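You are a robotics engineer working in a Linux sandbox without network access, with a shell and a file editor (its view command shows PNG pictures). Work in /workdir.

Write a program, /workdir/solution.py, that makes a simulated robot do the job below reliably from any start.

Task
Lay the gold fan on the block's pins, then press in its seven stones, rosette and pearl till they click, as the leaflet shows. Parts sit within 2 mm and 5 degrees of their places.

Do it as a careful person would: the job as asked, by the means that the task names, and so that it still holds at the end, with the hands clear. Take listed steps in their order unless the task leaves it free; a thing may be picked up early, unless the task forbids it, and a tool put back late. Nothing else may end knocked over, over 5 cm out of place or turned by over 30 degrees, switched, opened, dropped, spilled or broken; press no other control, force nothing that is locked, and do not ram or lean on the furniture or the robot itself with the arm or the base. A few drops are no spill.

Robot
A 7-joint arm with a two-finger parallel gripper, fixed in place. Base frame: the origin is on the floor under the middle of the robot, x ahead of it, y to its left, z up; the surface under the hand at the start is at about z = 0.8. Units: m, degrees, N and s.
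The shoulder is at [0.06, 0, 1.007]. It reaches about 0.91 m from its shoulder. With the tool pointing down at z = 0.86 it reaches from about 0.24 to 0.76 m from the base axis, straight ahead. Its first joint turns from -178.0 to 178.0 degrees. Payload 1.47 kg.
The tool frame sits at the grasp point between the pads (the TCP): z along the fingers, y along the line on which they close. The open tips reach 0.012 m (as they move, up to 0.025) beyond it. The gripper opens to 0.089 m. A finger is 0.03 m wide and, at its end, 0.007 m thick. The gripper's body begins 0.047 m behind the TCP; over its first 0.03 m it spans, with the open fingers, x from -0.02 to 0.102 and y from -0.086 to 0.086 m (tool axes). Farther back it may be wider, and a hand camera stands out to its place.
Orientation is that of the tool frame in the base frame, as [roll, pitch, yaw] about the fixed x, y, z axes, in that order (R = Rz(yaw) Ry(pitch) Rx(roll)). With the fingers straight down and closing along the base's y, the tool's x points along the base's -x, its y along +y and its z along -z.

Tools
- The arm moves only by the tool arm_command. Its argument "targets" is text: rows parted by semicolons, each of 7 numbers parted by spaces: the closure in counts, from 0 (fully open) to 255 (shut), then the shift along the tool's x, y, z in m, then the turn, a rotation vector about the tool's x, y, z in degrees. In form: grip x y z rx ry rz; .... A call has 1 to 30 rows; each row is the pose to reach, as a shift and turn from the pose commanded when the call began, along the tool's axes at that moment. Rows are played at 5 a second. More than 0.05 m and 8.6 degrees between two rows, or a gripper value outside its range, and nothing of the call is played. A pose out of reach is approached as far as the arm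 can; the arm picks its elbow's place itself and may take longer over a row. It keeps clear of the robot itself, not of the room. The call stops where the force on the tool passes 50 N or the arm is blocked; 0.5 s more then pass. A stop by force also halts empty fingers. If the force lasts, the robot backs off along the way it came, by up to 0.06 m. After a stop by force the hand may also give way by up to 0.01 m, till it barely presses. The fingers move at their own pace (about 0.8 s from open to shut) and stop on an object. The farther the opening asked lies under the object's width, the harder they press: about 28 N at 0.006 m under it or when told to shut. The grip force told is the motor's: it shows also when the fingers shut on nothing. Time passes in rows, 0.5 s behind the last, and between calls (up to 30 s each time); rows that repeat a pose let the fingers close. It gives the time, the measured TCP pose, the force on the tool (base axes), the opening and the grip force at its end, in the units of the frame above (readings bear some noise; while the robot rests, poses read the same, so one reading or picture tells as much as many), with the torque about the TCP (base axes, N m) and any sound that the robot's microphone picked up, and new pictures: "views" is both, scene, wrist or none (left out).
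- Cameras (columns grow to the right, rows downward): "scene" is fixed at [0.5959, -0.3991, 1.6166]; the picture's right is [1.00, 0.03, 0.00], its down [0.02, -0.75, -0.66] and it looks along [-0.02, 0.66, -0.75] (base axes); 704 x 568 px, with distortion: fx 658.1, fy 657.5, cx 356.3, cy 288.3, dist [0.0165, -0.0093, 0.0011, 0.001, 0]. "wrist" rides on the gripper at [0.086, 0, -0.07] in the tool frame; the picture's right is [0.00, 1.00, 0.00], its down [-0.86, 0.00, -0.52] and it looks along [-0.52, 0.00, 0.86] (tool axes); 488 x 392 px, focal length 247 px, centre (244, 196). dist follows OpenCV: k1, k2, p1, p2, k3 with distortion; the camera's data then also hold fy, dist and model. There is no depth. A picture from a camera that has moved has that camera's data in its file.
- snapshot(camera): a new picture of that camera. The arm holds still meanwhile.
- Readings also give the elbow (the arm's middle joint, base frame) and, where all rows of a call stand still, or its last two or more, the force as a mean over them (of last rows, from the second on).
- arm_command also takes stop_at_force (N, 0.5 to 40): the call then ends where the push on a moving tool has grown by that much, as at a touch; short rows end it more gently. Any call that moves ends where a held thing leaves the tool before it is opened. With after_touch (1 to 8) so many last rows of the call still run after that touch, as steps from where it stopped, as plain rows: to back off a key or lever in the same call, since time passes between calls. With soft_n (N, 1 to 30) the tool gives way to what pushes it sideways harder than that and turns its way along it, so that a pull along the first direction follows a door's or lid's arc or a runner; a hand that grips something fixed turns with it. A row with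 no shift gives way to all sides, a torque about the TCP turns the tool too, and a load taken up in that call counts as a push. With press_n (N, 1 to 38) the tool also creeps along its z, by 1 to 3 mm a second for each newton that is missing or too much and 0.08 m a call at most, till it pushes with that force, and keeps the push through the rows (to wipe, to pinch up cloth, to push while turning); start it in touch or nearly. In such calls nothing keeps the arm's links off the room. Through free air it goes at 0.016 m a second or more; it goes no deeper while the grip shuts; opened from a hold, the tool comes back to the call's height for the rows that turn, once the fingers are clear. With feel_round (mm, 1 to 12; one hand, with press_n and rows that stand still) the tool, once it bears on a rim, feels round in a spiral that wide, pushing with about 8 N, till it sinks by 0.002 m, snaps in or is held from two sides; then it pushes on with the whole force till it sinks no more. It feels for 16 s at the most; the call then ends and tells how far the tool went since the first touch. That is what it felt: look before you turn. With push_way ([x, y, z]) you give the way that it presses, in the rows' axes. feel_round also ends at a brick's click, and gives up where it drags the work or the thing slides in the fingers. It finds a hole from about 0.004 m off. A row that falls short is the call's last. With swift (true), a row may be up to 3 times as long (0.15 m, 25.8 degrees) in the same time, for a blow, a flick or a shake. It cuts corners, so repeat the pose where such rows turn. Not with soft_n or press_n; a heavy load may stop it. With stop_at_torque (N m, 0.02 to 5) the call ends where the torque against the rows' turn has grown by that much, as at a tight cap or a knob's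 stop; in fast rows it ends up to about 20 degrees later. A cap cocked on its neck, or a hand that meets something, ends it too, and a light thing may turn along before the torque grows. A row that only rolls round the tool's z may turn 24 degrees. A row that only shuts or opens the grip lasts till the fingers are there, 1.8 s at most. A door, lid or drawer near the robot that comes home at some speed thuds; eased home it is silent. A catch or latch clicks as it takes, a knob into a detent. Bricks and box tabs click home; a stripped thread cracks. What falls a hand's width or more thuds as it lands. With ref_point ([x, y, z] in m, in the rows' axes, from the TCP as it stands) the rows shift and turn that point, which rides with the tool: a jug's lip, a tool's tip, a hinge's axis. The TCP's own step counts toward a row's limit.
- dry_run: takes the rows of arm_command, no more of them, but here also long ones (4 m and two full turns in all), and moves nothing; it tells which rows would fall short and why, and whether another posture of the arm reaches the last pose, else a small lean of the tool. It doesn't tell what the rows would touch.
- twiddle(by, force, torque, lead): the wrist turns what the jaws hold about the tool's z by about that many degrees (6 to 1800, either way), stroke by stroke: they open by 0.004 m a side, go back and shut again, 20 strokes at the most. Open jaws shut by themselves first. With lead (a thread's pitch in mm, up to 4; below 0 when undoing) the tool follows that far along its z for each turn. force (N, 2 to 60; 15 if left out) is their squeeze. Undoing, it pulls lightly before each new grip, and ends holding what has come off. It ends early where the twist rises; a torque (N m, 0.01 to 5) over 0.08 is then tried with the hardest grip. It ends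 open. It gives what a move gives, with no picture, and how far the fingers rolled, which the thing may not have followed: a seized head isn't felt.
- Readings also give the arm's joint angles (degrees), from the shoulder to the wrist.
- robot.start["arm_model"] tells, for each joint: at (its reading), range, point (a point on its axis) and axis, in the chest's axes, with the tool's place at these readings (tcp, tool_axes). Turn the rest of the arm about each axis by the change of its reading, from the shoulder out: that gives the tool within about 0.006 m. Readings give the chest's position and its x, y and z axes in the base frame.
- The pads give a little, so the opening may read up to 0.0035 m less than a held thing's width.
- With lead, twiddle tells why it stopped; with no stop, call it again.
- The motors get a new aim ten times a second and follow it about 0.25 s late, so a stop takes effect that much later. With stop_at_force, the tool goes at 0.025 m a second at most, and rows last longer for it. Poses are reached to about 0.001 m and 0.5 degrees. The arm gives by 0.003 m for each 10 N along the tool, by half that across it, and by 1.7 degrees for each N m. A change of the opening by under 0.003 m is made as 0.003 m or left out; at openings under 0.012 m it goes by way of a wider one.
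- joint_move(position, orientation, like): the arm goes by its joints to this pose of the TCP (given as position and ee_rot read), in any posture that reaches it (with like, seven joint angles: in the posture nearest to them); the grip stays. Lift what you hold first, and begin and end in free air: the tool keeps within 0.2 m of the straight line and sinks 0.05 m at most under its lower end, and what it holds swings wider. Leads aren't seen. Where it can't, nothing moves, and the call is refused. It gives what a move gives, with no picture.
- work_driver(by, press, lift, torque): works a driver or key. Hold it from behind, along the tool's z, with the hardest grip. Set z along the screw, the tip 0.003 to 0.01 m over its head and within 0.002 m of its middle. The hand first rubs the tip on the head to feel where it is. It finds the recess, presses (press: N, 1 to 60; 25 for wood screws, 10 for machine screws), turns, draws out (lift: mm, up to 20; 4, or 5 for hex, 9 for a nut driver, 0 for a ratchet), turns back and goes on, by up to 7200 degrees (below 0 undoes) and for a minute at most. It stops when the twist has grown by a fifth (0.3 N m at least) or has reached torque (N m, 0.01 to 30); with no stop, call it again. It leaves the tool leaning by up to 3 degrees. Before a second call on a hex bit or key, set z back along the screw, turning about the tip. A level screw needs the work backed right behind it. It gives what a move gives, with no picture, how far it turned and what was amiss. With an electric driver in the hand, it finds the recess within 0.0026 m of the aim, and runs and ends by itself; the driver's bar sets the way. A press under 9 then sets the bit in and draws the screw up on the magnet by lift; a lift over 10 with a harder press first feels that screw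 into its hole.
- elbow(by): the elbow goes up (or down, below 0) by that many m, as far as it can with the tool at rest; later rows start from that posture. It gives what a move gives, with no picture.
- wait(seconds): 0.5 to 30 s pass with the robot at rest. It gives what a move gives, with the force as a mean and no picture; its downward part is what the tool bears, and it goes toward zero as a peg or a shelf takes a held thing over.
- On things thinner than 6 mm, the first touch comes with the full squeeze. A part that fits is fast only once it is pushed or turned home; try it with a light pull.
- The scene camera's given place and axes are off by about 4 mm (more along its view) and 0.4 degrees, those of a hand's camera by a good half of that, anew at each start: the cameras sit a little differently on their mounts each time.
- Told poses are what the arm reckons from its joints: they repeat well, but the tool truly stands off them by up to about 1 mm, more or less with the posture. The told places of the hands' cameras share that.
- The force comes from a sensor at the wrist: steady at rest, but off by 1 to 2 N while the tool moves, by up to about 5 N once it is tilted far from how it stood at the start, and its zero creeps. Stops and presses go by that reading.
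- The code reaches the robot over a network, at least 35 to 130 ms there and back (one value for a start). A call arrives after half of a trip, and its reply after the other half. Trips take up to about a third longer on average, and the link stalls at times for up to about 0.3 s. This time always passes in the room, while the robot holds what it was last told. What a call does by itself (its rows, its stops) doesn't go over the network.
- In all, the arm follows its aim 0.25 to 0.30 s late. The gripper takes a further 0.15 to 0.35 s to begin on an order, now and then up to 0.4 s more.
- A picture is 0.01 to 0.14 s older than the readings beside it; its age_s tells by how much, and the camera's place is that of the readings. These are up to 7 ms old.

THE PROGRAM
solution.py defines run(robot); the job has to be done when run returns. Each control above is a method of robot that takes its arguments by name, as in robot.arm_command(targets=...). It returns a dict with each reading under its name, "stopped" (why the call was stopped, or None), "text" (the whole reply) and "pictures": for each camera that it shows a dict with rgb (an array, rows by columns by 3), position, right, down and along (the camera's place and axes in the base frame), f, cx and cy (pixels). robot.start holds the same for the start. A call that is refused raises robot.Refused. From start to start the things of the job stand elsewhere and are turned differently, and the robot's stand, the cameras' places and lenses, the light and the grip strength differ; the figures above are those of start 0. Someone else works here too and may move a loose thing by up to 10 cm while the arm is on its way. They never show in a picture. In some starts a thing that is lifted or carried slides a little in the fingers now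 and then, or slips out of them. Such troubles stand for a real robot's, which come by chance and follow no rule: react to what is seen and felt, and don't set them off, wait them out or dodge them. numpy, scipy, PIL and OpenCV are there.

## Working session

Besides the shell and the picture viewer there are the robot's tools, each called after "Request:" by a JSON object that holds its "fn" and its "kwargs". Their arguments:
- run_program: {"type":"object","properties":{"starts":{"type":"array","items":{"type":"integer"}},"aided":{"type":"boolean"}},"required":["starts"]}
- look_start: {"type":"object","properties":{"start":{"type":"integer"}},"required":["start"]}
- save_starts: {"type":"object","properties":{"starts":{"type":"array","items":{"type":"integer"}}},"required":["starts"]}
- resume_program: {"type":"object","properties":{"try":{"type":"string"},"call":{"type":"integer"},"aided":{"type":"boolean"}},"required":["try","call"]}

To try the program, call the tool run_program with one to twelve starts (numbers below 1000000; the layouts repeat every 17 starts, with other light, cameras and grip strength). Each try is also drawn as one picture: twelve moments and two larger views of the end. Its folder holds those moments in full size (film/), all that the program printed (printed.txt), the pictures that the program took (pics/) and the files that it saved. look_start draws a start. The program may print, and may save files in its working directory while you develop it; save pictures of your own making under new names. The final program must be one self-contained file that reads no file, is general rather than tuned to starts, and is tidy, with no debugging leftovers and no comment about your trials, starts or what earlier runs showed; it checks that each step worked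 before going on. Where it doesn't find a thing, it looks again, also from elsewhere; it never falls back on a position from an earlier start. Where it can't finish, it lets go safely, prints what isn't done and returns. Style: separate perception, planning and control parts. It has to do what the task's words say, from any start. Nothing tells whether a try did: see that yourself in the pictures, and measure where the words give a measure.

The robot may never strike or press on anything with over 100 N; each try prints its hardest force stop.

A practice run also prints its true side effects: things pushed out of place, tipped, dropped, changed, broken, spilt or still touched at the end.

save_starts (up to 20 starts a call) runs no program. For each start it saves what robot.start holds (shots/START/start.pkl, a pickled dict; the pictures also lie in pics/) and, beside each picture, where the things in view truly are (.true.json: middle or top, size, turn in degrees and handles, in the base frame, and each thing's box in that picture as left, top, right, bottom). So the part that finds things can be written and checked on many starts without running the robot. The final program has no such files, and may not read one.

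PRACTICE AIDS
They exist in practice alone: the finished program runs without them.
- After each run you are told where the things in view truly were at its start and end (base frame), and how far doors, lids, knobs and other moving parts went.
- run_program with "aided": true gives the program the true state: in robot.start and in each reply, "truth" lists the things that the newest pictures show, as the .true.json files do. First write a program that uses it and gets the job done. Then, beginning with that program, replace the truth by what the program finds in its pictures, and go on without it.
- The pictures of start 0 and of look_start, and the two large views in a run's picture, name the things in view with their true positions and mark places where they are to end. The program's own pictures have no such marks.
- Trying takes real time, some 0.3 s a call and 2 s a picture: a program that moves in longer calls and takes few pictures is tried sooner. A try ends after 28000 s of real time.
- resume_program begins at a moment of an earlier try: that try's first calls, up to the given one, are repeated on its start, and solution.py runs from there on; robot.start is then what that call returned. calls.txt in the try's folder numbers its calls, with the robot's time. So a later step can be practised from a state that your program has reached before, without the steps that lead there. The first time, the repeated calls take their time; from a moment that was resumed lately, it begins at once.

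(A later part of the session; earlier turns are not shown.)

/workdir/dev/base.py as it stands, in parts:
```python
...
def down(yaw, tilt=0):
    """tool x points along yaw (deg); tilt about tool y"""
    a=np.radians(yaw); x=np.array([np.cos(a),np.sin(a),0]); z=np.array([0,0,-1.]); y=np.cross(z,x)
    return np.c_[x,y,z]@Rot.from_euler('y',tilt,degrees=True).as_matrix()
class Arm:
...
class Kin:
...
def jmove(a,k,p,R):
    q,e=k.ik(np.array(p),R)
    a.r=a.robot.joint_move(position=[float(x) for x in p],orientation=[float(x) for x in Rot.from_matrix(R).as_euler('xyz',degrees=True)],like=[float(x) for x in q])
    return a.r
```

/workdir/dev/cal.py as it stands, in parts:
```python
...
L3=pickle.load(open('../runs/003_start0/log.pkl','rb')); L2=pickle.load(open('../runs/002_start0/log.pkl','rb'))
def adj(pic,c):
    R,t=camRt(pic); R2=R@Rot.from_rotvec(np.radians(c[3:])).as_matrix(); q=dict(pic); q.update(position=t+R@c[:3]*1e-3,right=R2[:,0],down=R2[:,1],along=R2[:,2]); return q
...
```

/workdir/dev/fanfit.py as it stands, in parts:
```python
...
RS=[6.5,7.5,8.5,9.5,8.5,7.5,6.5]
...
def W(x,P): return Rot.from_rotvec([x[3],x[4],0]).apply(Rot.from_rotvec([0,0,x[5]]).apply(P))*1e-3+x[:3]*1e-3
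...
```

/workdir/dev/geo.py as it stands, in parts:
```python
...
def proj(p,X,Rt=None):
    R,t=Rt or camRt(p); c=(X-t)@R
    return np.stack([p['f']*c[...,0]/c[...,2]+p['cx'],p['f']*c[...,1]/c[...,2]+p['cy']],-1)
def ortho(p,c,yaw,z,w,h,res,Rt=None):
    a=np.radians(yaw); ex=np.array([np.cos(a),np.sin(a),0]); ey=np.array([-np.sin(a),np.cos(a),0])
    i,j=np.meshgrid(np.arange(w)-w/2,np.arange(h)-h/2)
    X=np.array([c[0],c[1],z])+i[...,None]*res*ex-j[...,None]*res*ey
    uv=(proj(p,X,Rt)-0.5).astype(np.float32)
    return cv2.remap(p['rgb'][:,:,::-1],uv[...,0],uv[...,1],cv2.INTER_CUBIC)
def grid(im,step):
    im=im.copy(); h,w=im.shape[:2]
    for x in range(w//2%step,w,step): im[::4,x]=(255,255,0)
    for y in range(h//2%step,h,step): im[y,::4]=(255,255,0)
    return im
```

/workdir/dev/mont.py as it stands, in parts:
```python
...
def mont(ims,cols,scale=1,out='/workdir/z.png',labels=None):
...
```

View /workdir/z.png

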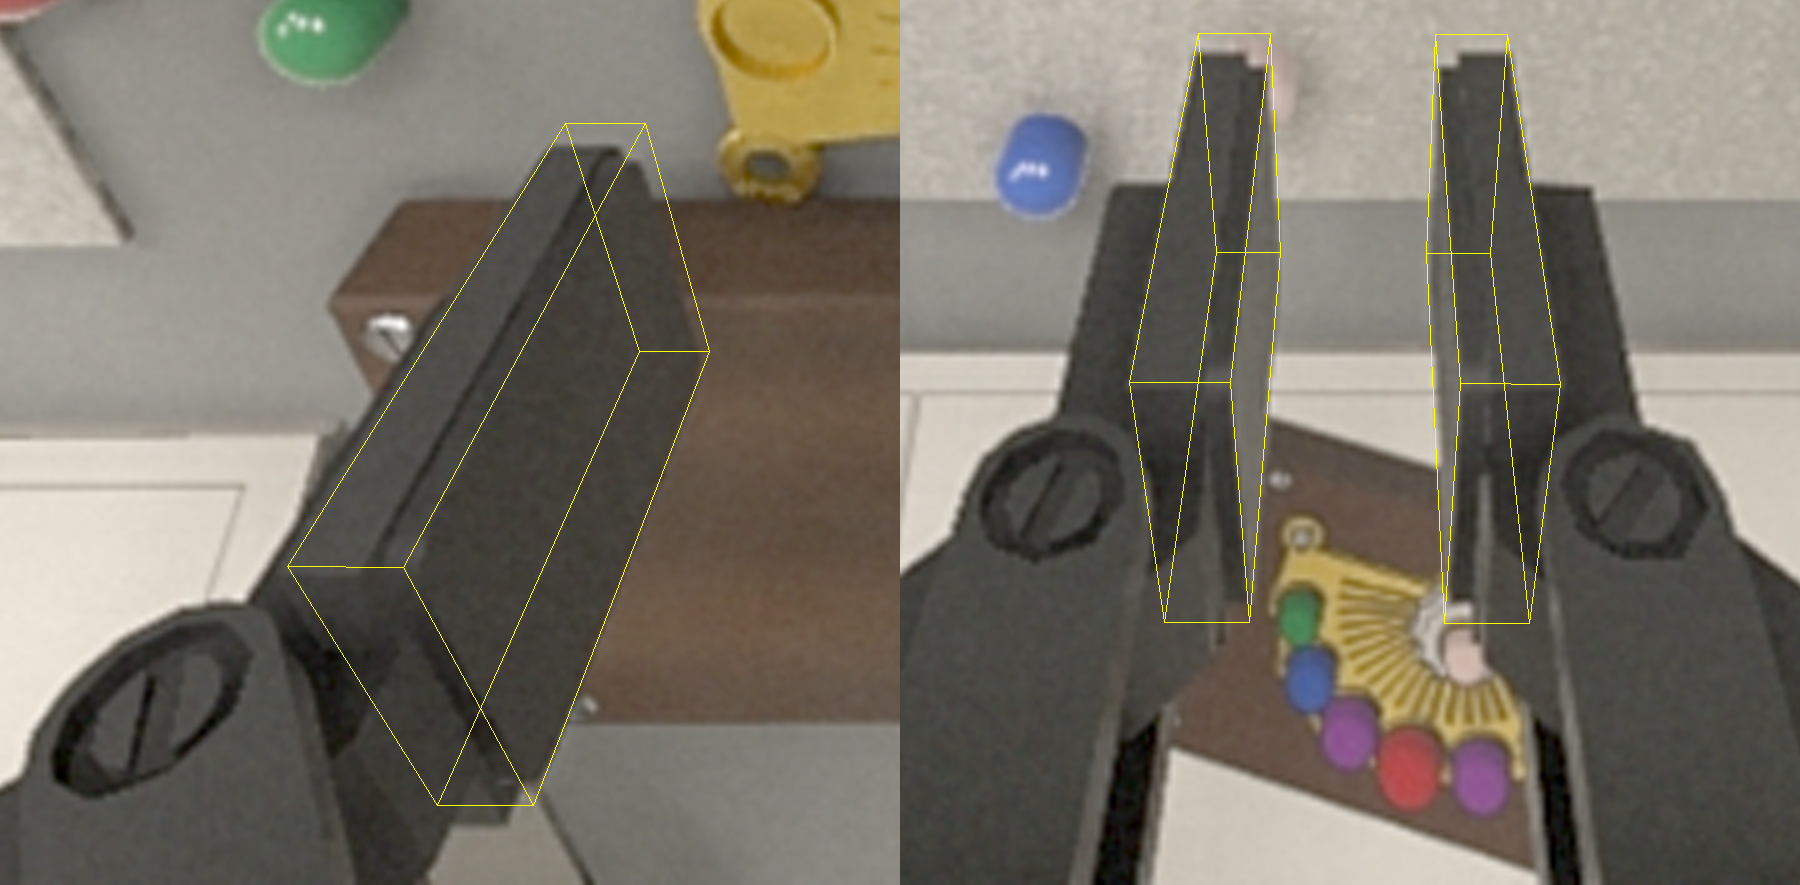

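```bash
cd /workdir/dev; cat > t2.py <<'EOF'
from cal import *
L=L3[:8]+L2[1:4]
for z in (5.0,5.7,6.4):
    out=[]
    for k in range(7):
        b=np.radians(24*(k-3)); c0=52*np.array([np.sin(b),np.cos(b)]); a=np.arange(72)*np.pi/36; rr=np.arange(-1.5,2.6,.1)+RS[k]
        G=[]
        for l,x in zip(L,X):
            g=np.log(l['pic']['rgb'][...,1].astype(np.float32)+5); G.append((l['pic'],x,g))
        def prof(c):
            P=np.stack([c[0]+rr[:,None]*np.cos(a),c[1]+rr[:,None]*np.sin(a),z+0*rr[:,None]*a],-1); tot=0
            for p,x,g in G:
                uv=proj(p,W(x,P.reshape(-1,3)))-.5; v=map_coordinates(g,[uv[:,1],uv[:,0]],order=1).reshape(len(rr),-1); tot=tot+v
            return tot/len(G)
        best=max(((np.diff(prof(c0+[dx,dy]).mean(1),2).__pow__(2).sum(),dx,dy) for dx in np.arange(-.5,.51,.1) for dy in np.arange(-.5,.51,.1)))
        c=c0+best[1:]; out.append((np.hypot(*c),np.degrees(np.arctan2(*c)),best[0]*1e4))
        if k==3: print(np.round((prof(c).mean(1)-prof(c).mean())*100).astype(int))
    print(z,np.array(out).T)
c=pickle.load(open('cal0.pkl','rb'))
V=[adj(l['pic'],c) for l in (L3[13],L3[14],L3[15],L2[7])]
mont([grid(ortho(p,[.727,.081],105,z,400,400,.0001),50) for z in (.809,.815) for p in V],4)
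EOF
python3 t2.py
```

```text
[  8   8   7   7   6   6   5   4   2   1  -1  -2  -5  -7  -9 -11 -13 -14 -14 -13 -12  -9  -6  -3   0   2   5   6   7   7   7   7   6   5   4   3   2   2   1   1   1]
5.0 [[ 51.37  52.28  52.45  52.3   52.31  51.29  51.37]
 [-72.36 -47.98 -24.02  -0.    23.97  48.04  72.36]
 [  3.01   5.37   5.93   6.48   4.99   4.07   2.62]]
[  6   6   5   4   3   2   1   0  -1  -3  -4  -6  -8  -9 -11 -12 -12 -13 -12 -11  -8  -6  -3   1   4   7  10  11  12  12  11  10   8   6   4   2   0  -1  -2  -3  -3]
5.7 [[ 52.1   52.14  52.22  52.2   52.22  52.14  52.19]
 [-72.03 -47.99 -24.01  -0.    24.01  47.99  72.07]
 [  5.59   8.18   7.14   7.34   6.16   5.31   4.21]]
[ 5  4  3  2  1  0 -1 -3 -4 -5 -6 -7 -8 -8 -9 -9 -9 -8 -8 -6 -5 -2  0  3  7  9 12 13 13 13 11  9  7  4  2  0 -2 -3 -4 -5 -5]
6.4 [[ 52.    52.    52.    52.    52.    52.    52.  ]
 [-72.   -48.   -24.    -0.    24.    48.    72.  ]
 [  6.81   8.8    6.77   6.65   6.18   6.1    6.09]]
```

View /workdir/z.png

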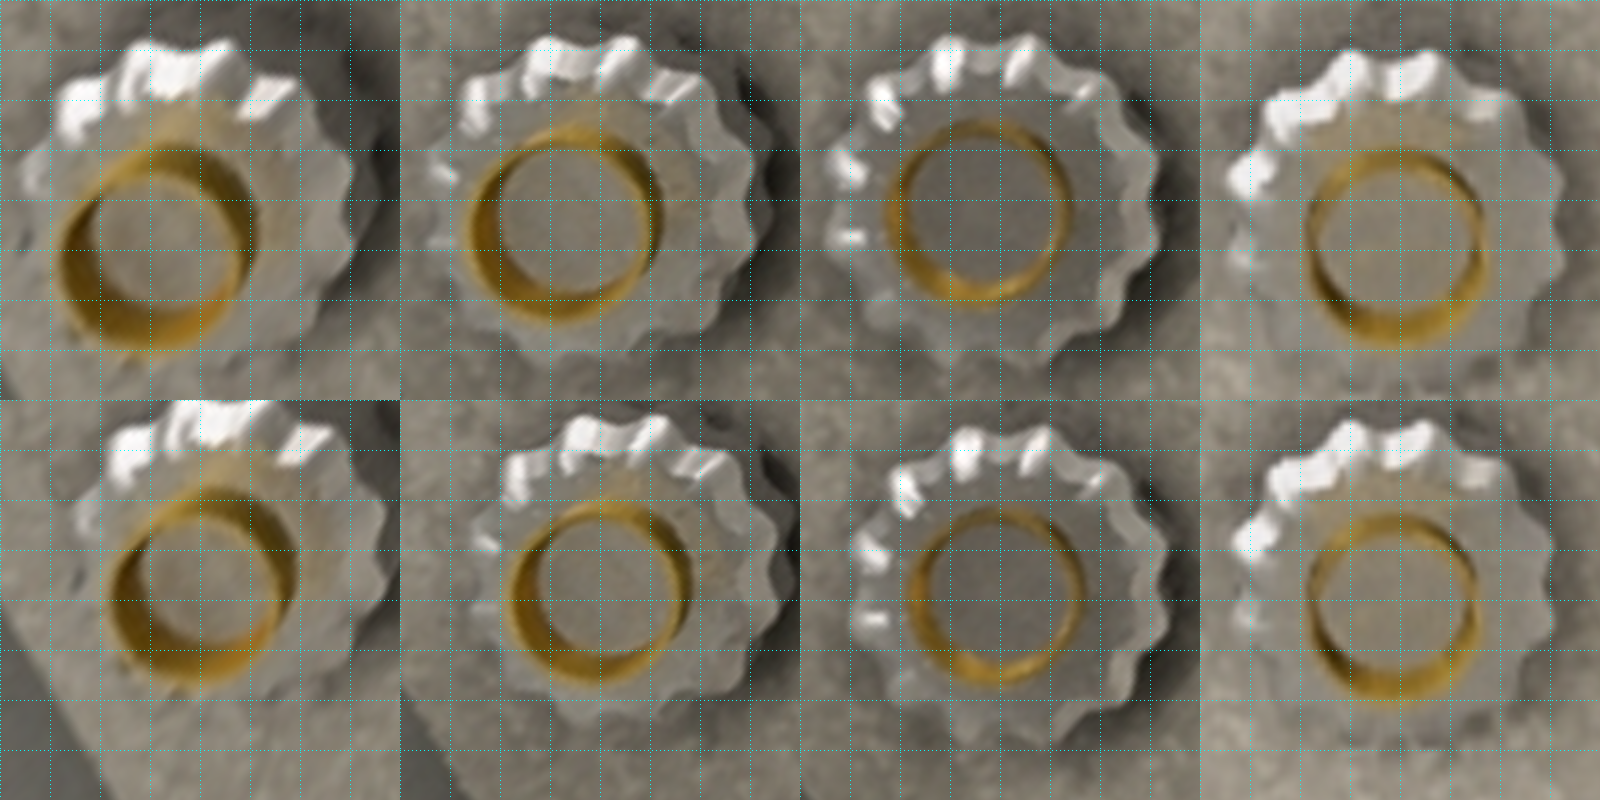

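```bash
cd /workdir; cat dev/base.py > solution.py; cat >> solution.py <<'EOF'
def run(robot):
    a=Arm(robot); k=Kin(robot.start); np.set_printoptions(precision=1,suppress=True,linewidth=200)
    jmove(a,k,[0.45,0.25,0.95],down(180))
    o=np.array(robot.wait(seconds=1)['position'])
    row=lambda x,y,z=0:'0 %f %f %f 0 0 0'%(-x/1000,y/1000,-z/1000)
    def cmd(rows,**kw):
        r=robot.arm_command(targets=';'.join(rows),**kw); return (np.array(r['position'])-o)*1000
    for s in (1.2,1.5,2,3,5,10,20):
        out=[]
        for i in range(8):
            sg=1
            out.append(cmd([row(s,s,s),row(s,s,s),row(0,0),row(0,0),row(0,0)]))
        print('step',s,*np.array(out).T)
    for kw in (dict(soft_n=20),dict(stop_at_force=10),dict(swift=True)):
        out=[cmd([row(.25,.25)]*3,**kw) for i in range(10)]; print(kw,*np.array(out).T); cmd([row(-2.5,-2.5)]*3)
    out=[]
    for i in range(8):
        p=cmd([row(-3,-3)]*3); q=cmd([row(3,3)]*3); out.append(np.r_[p[:2],q[:2]])
    print('two calls',*np.array(out).T)
EOF
```

```text
(no output)
```

Request:
{"fn": "run_program", "kwargs": {"starts": [0]}}

```text
start 0: the program ran to its end; ended at 151 s after 107 calls; force stops 0; side effects: none; picture: runs/005_start0/film.png
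truly, at the start (base frame, m): fan setting middle [0.453, 0.337, 0.807], turned 142.0 degrees; green stone middle [0.533, 0.274, 0.807], turned 145.0 degrees; blue stone middle [0.71, 0.008, 0.809], turned 30.0 degrees; purple stone middle [0.526, 0.164, 0.808], turned 24.0 degrees; red stone middle [0.547, 0.24, 0.808], turned 131.0 degrees; purple stone middle [0.668, 0.07, 0.811], turned 106.0 degrees; blue stone middle [0.702, 0.145, 0.81], turned 46.0 degrees; green stone middle [0.734, -0.03, 0.807], turned -108.0 degrees; rosette middle [0.727, 0.081, 0.809], turned 105.0 degrees; pearl middle [0.663, 0.16, 0.81], turned -28.0 degrees
truly, at the end (base frame, m): fan setting middle [0.453, 0.337, 0.807], turned 142.0 degrees; green stone middle [0.533, 0.274, 0.807], turned 145.0 degrees; blue stone middle [0.71, 0.008, 0.809], turned 30.0 degrees; purple stone middle [0.526, 0.164, 0.808], turned 24.0 degrees; red stone middle [0.547, 0.24, 0.808], turned 131.0 degrees; purple stone middle [0.668, 0.07, 0.811], turned 106.0 degrees; blue stone middle [0.702, 0.145, 0.81], turned 46.0 degrees; green stone middle [0.734, -0.03, 0.807], turned -108.0 degrees; rosette middle [0.727, 0.081, 0.809], turned 105.0 degrees; pearl middle [0.663, 0.16, 0.81], turned -28.0 degrees; leaflet middle [0.83, 0.229, 0.933], turned -45.0 degrees
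step 1.2 [0.2 0.7 0.4 0.6 0.3 0.5 0.2 0.5] [-0.1 -0.3 -0.5 -0.4 -0.6 -0.3 -0.3 -0.3] [0.1 0.4 0.  0.4 0.1 0.2 0.  0.4]
step 1.5 [0.4 0.3 0.4 0.5 0.4 0.8 0.6 0.7] [-0.4 -0.5 -0.2 -0.2 -0.3  0.1  0.1  0.2] [0.6 0.3 0.2 0.1 0.  0.5 0.  0.3]
step 2 [ 0.4  0.6 -0.1  0.2  0.4  0.1  0.3  0.5] [ 0.   0.  -0.1  0.  -0.3 -0.4 -0.3 -0.3] [0.  0.3 0.3 0.4 0.2 0.2 0.2 0.3]
step 3 [ 0.4  0.1  0.   0.2  0.1 -0.2  0.3  0.1] [-0.2  0.1 -0.1  0.1  0.  -0.4  0.  -0.2] [ 0.4  0.  -0.1  0.3  0.1 -0.2  0.2  0. ]
step 5 [-0.1  0.2  0.1  0.4  0.5  0.   0.3  0.4] [-0.6 -0.3 -0.6 -0.3 -0.3 -0.4 -0.1  0. ] [-0.2  0.1  0.1 -0.5  0.  -0.4 -0.3 -0.1]
step 10 [0.3 0.  0.6 0.3 0.3 0.1 0.3 0.3] [-0.2 -0.2  0.1  0.1 -0.1 -0.1  0.  -0.6] [-0.2  0.  -0.2  0.  -0.2 -0.6 -0.1 -0.4]
step 20 [ 0.2  0.5  0.2  0.7  0.3  0.5 -0.1  0.1] [-0.3  0.  -0.2 -0.9 -0.6 -0.1 -0.5 -0.6] [ 0.   0.  -0.5  0.3  0.  -0.1 -0.6  0.3]
{'soft_n': 20} [0.2 0.2 1.2 1.2 1.2 1.2 1.2 2.1 2.  2. ] [-0.5 -0.5  0.8  0.8  0.8  0.8  0.8  1.7  1.7  1.7] [0.3 0.4 0.3 0.3 0.3 0.3 0.3 0.4 0.4 0.4]
{'stop_at_force': 10} [-0.3 -0.3 -0.3  0.8  0.7  0.8  0.8  0.8  1.9  1.8] [-0.6 -0.6 -0.6  0.3  0.3  0.3  0.3  0.3  1.5  1.4] [0.2 0.2 0.2 0.3 0.3 0.3 0.3 0.3 0.1 0.1]
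{'swift': True} [-0.8 -0.8  0.   0.   0.2  0.2  0.2  1.1  1.1  1.1] [-1.1 -1.1 -1.  -1.   0.1  0.   0.   0.   0.   0. ] [ 0.   0.   0.   0.  -0.2 -0.2 -0.2  0.   0.   0. ]
two calls [-3.9 -4.1 -4.1 -3.9 -4.2 -4.3 -4.7 -4.4] [-4.8 -4.9 -4.9 -4.9 -4.9 -4.9 -5.  -5. ] [-1.3 -1.3 -0.8 -1.1 -1.2 -1.1 -1.1 -1.1] [-1.7 -1.8 -1.6 -1.5 -1.7 -1.8 -1.6 -1.7]
```

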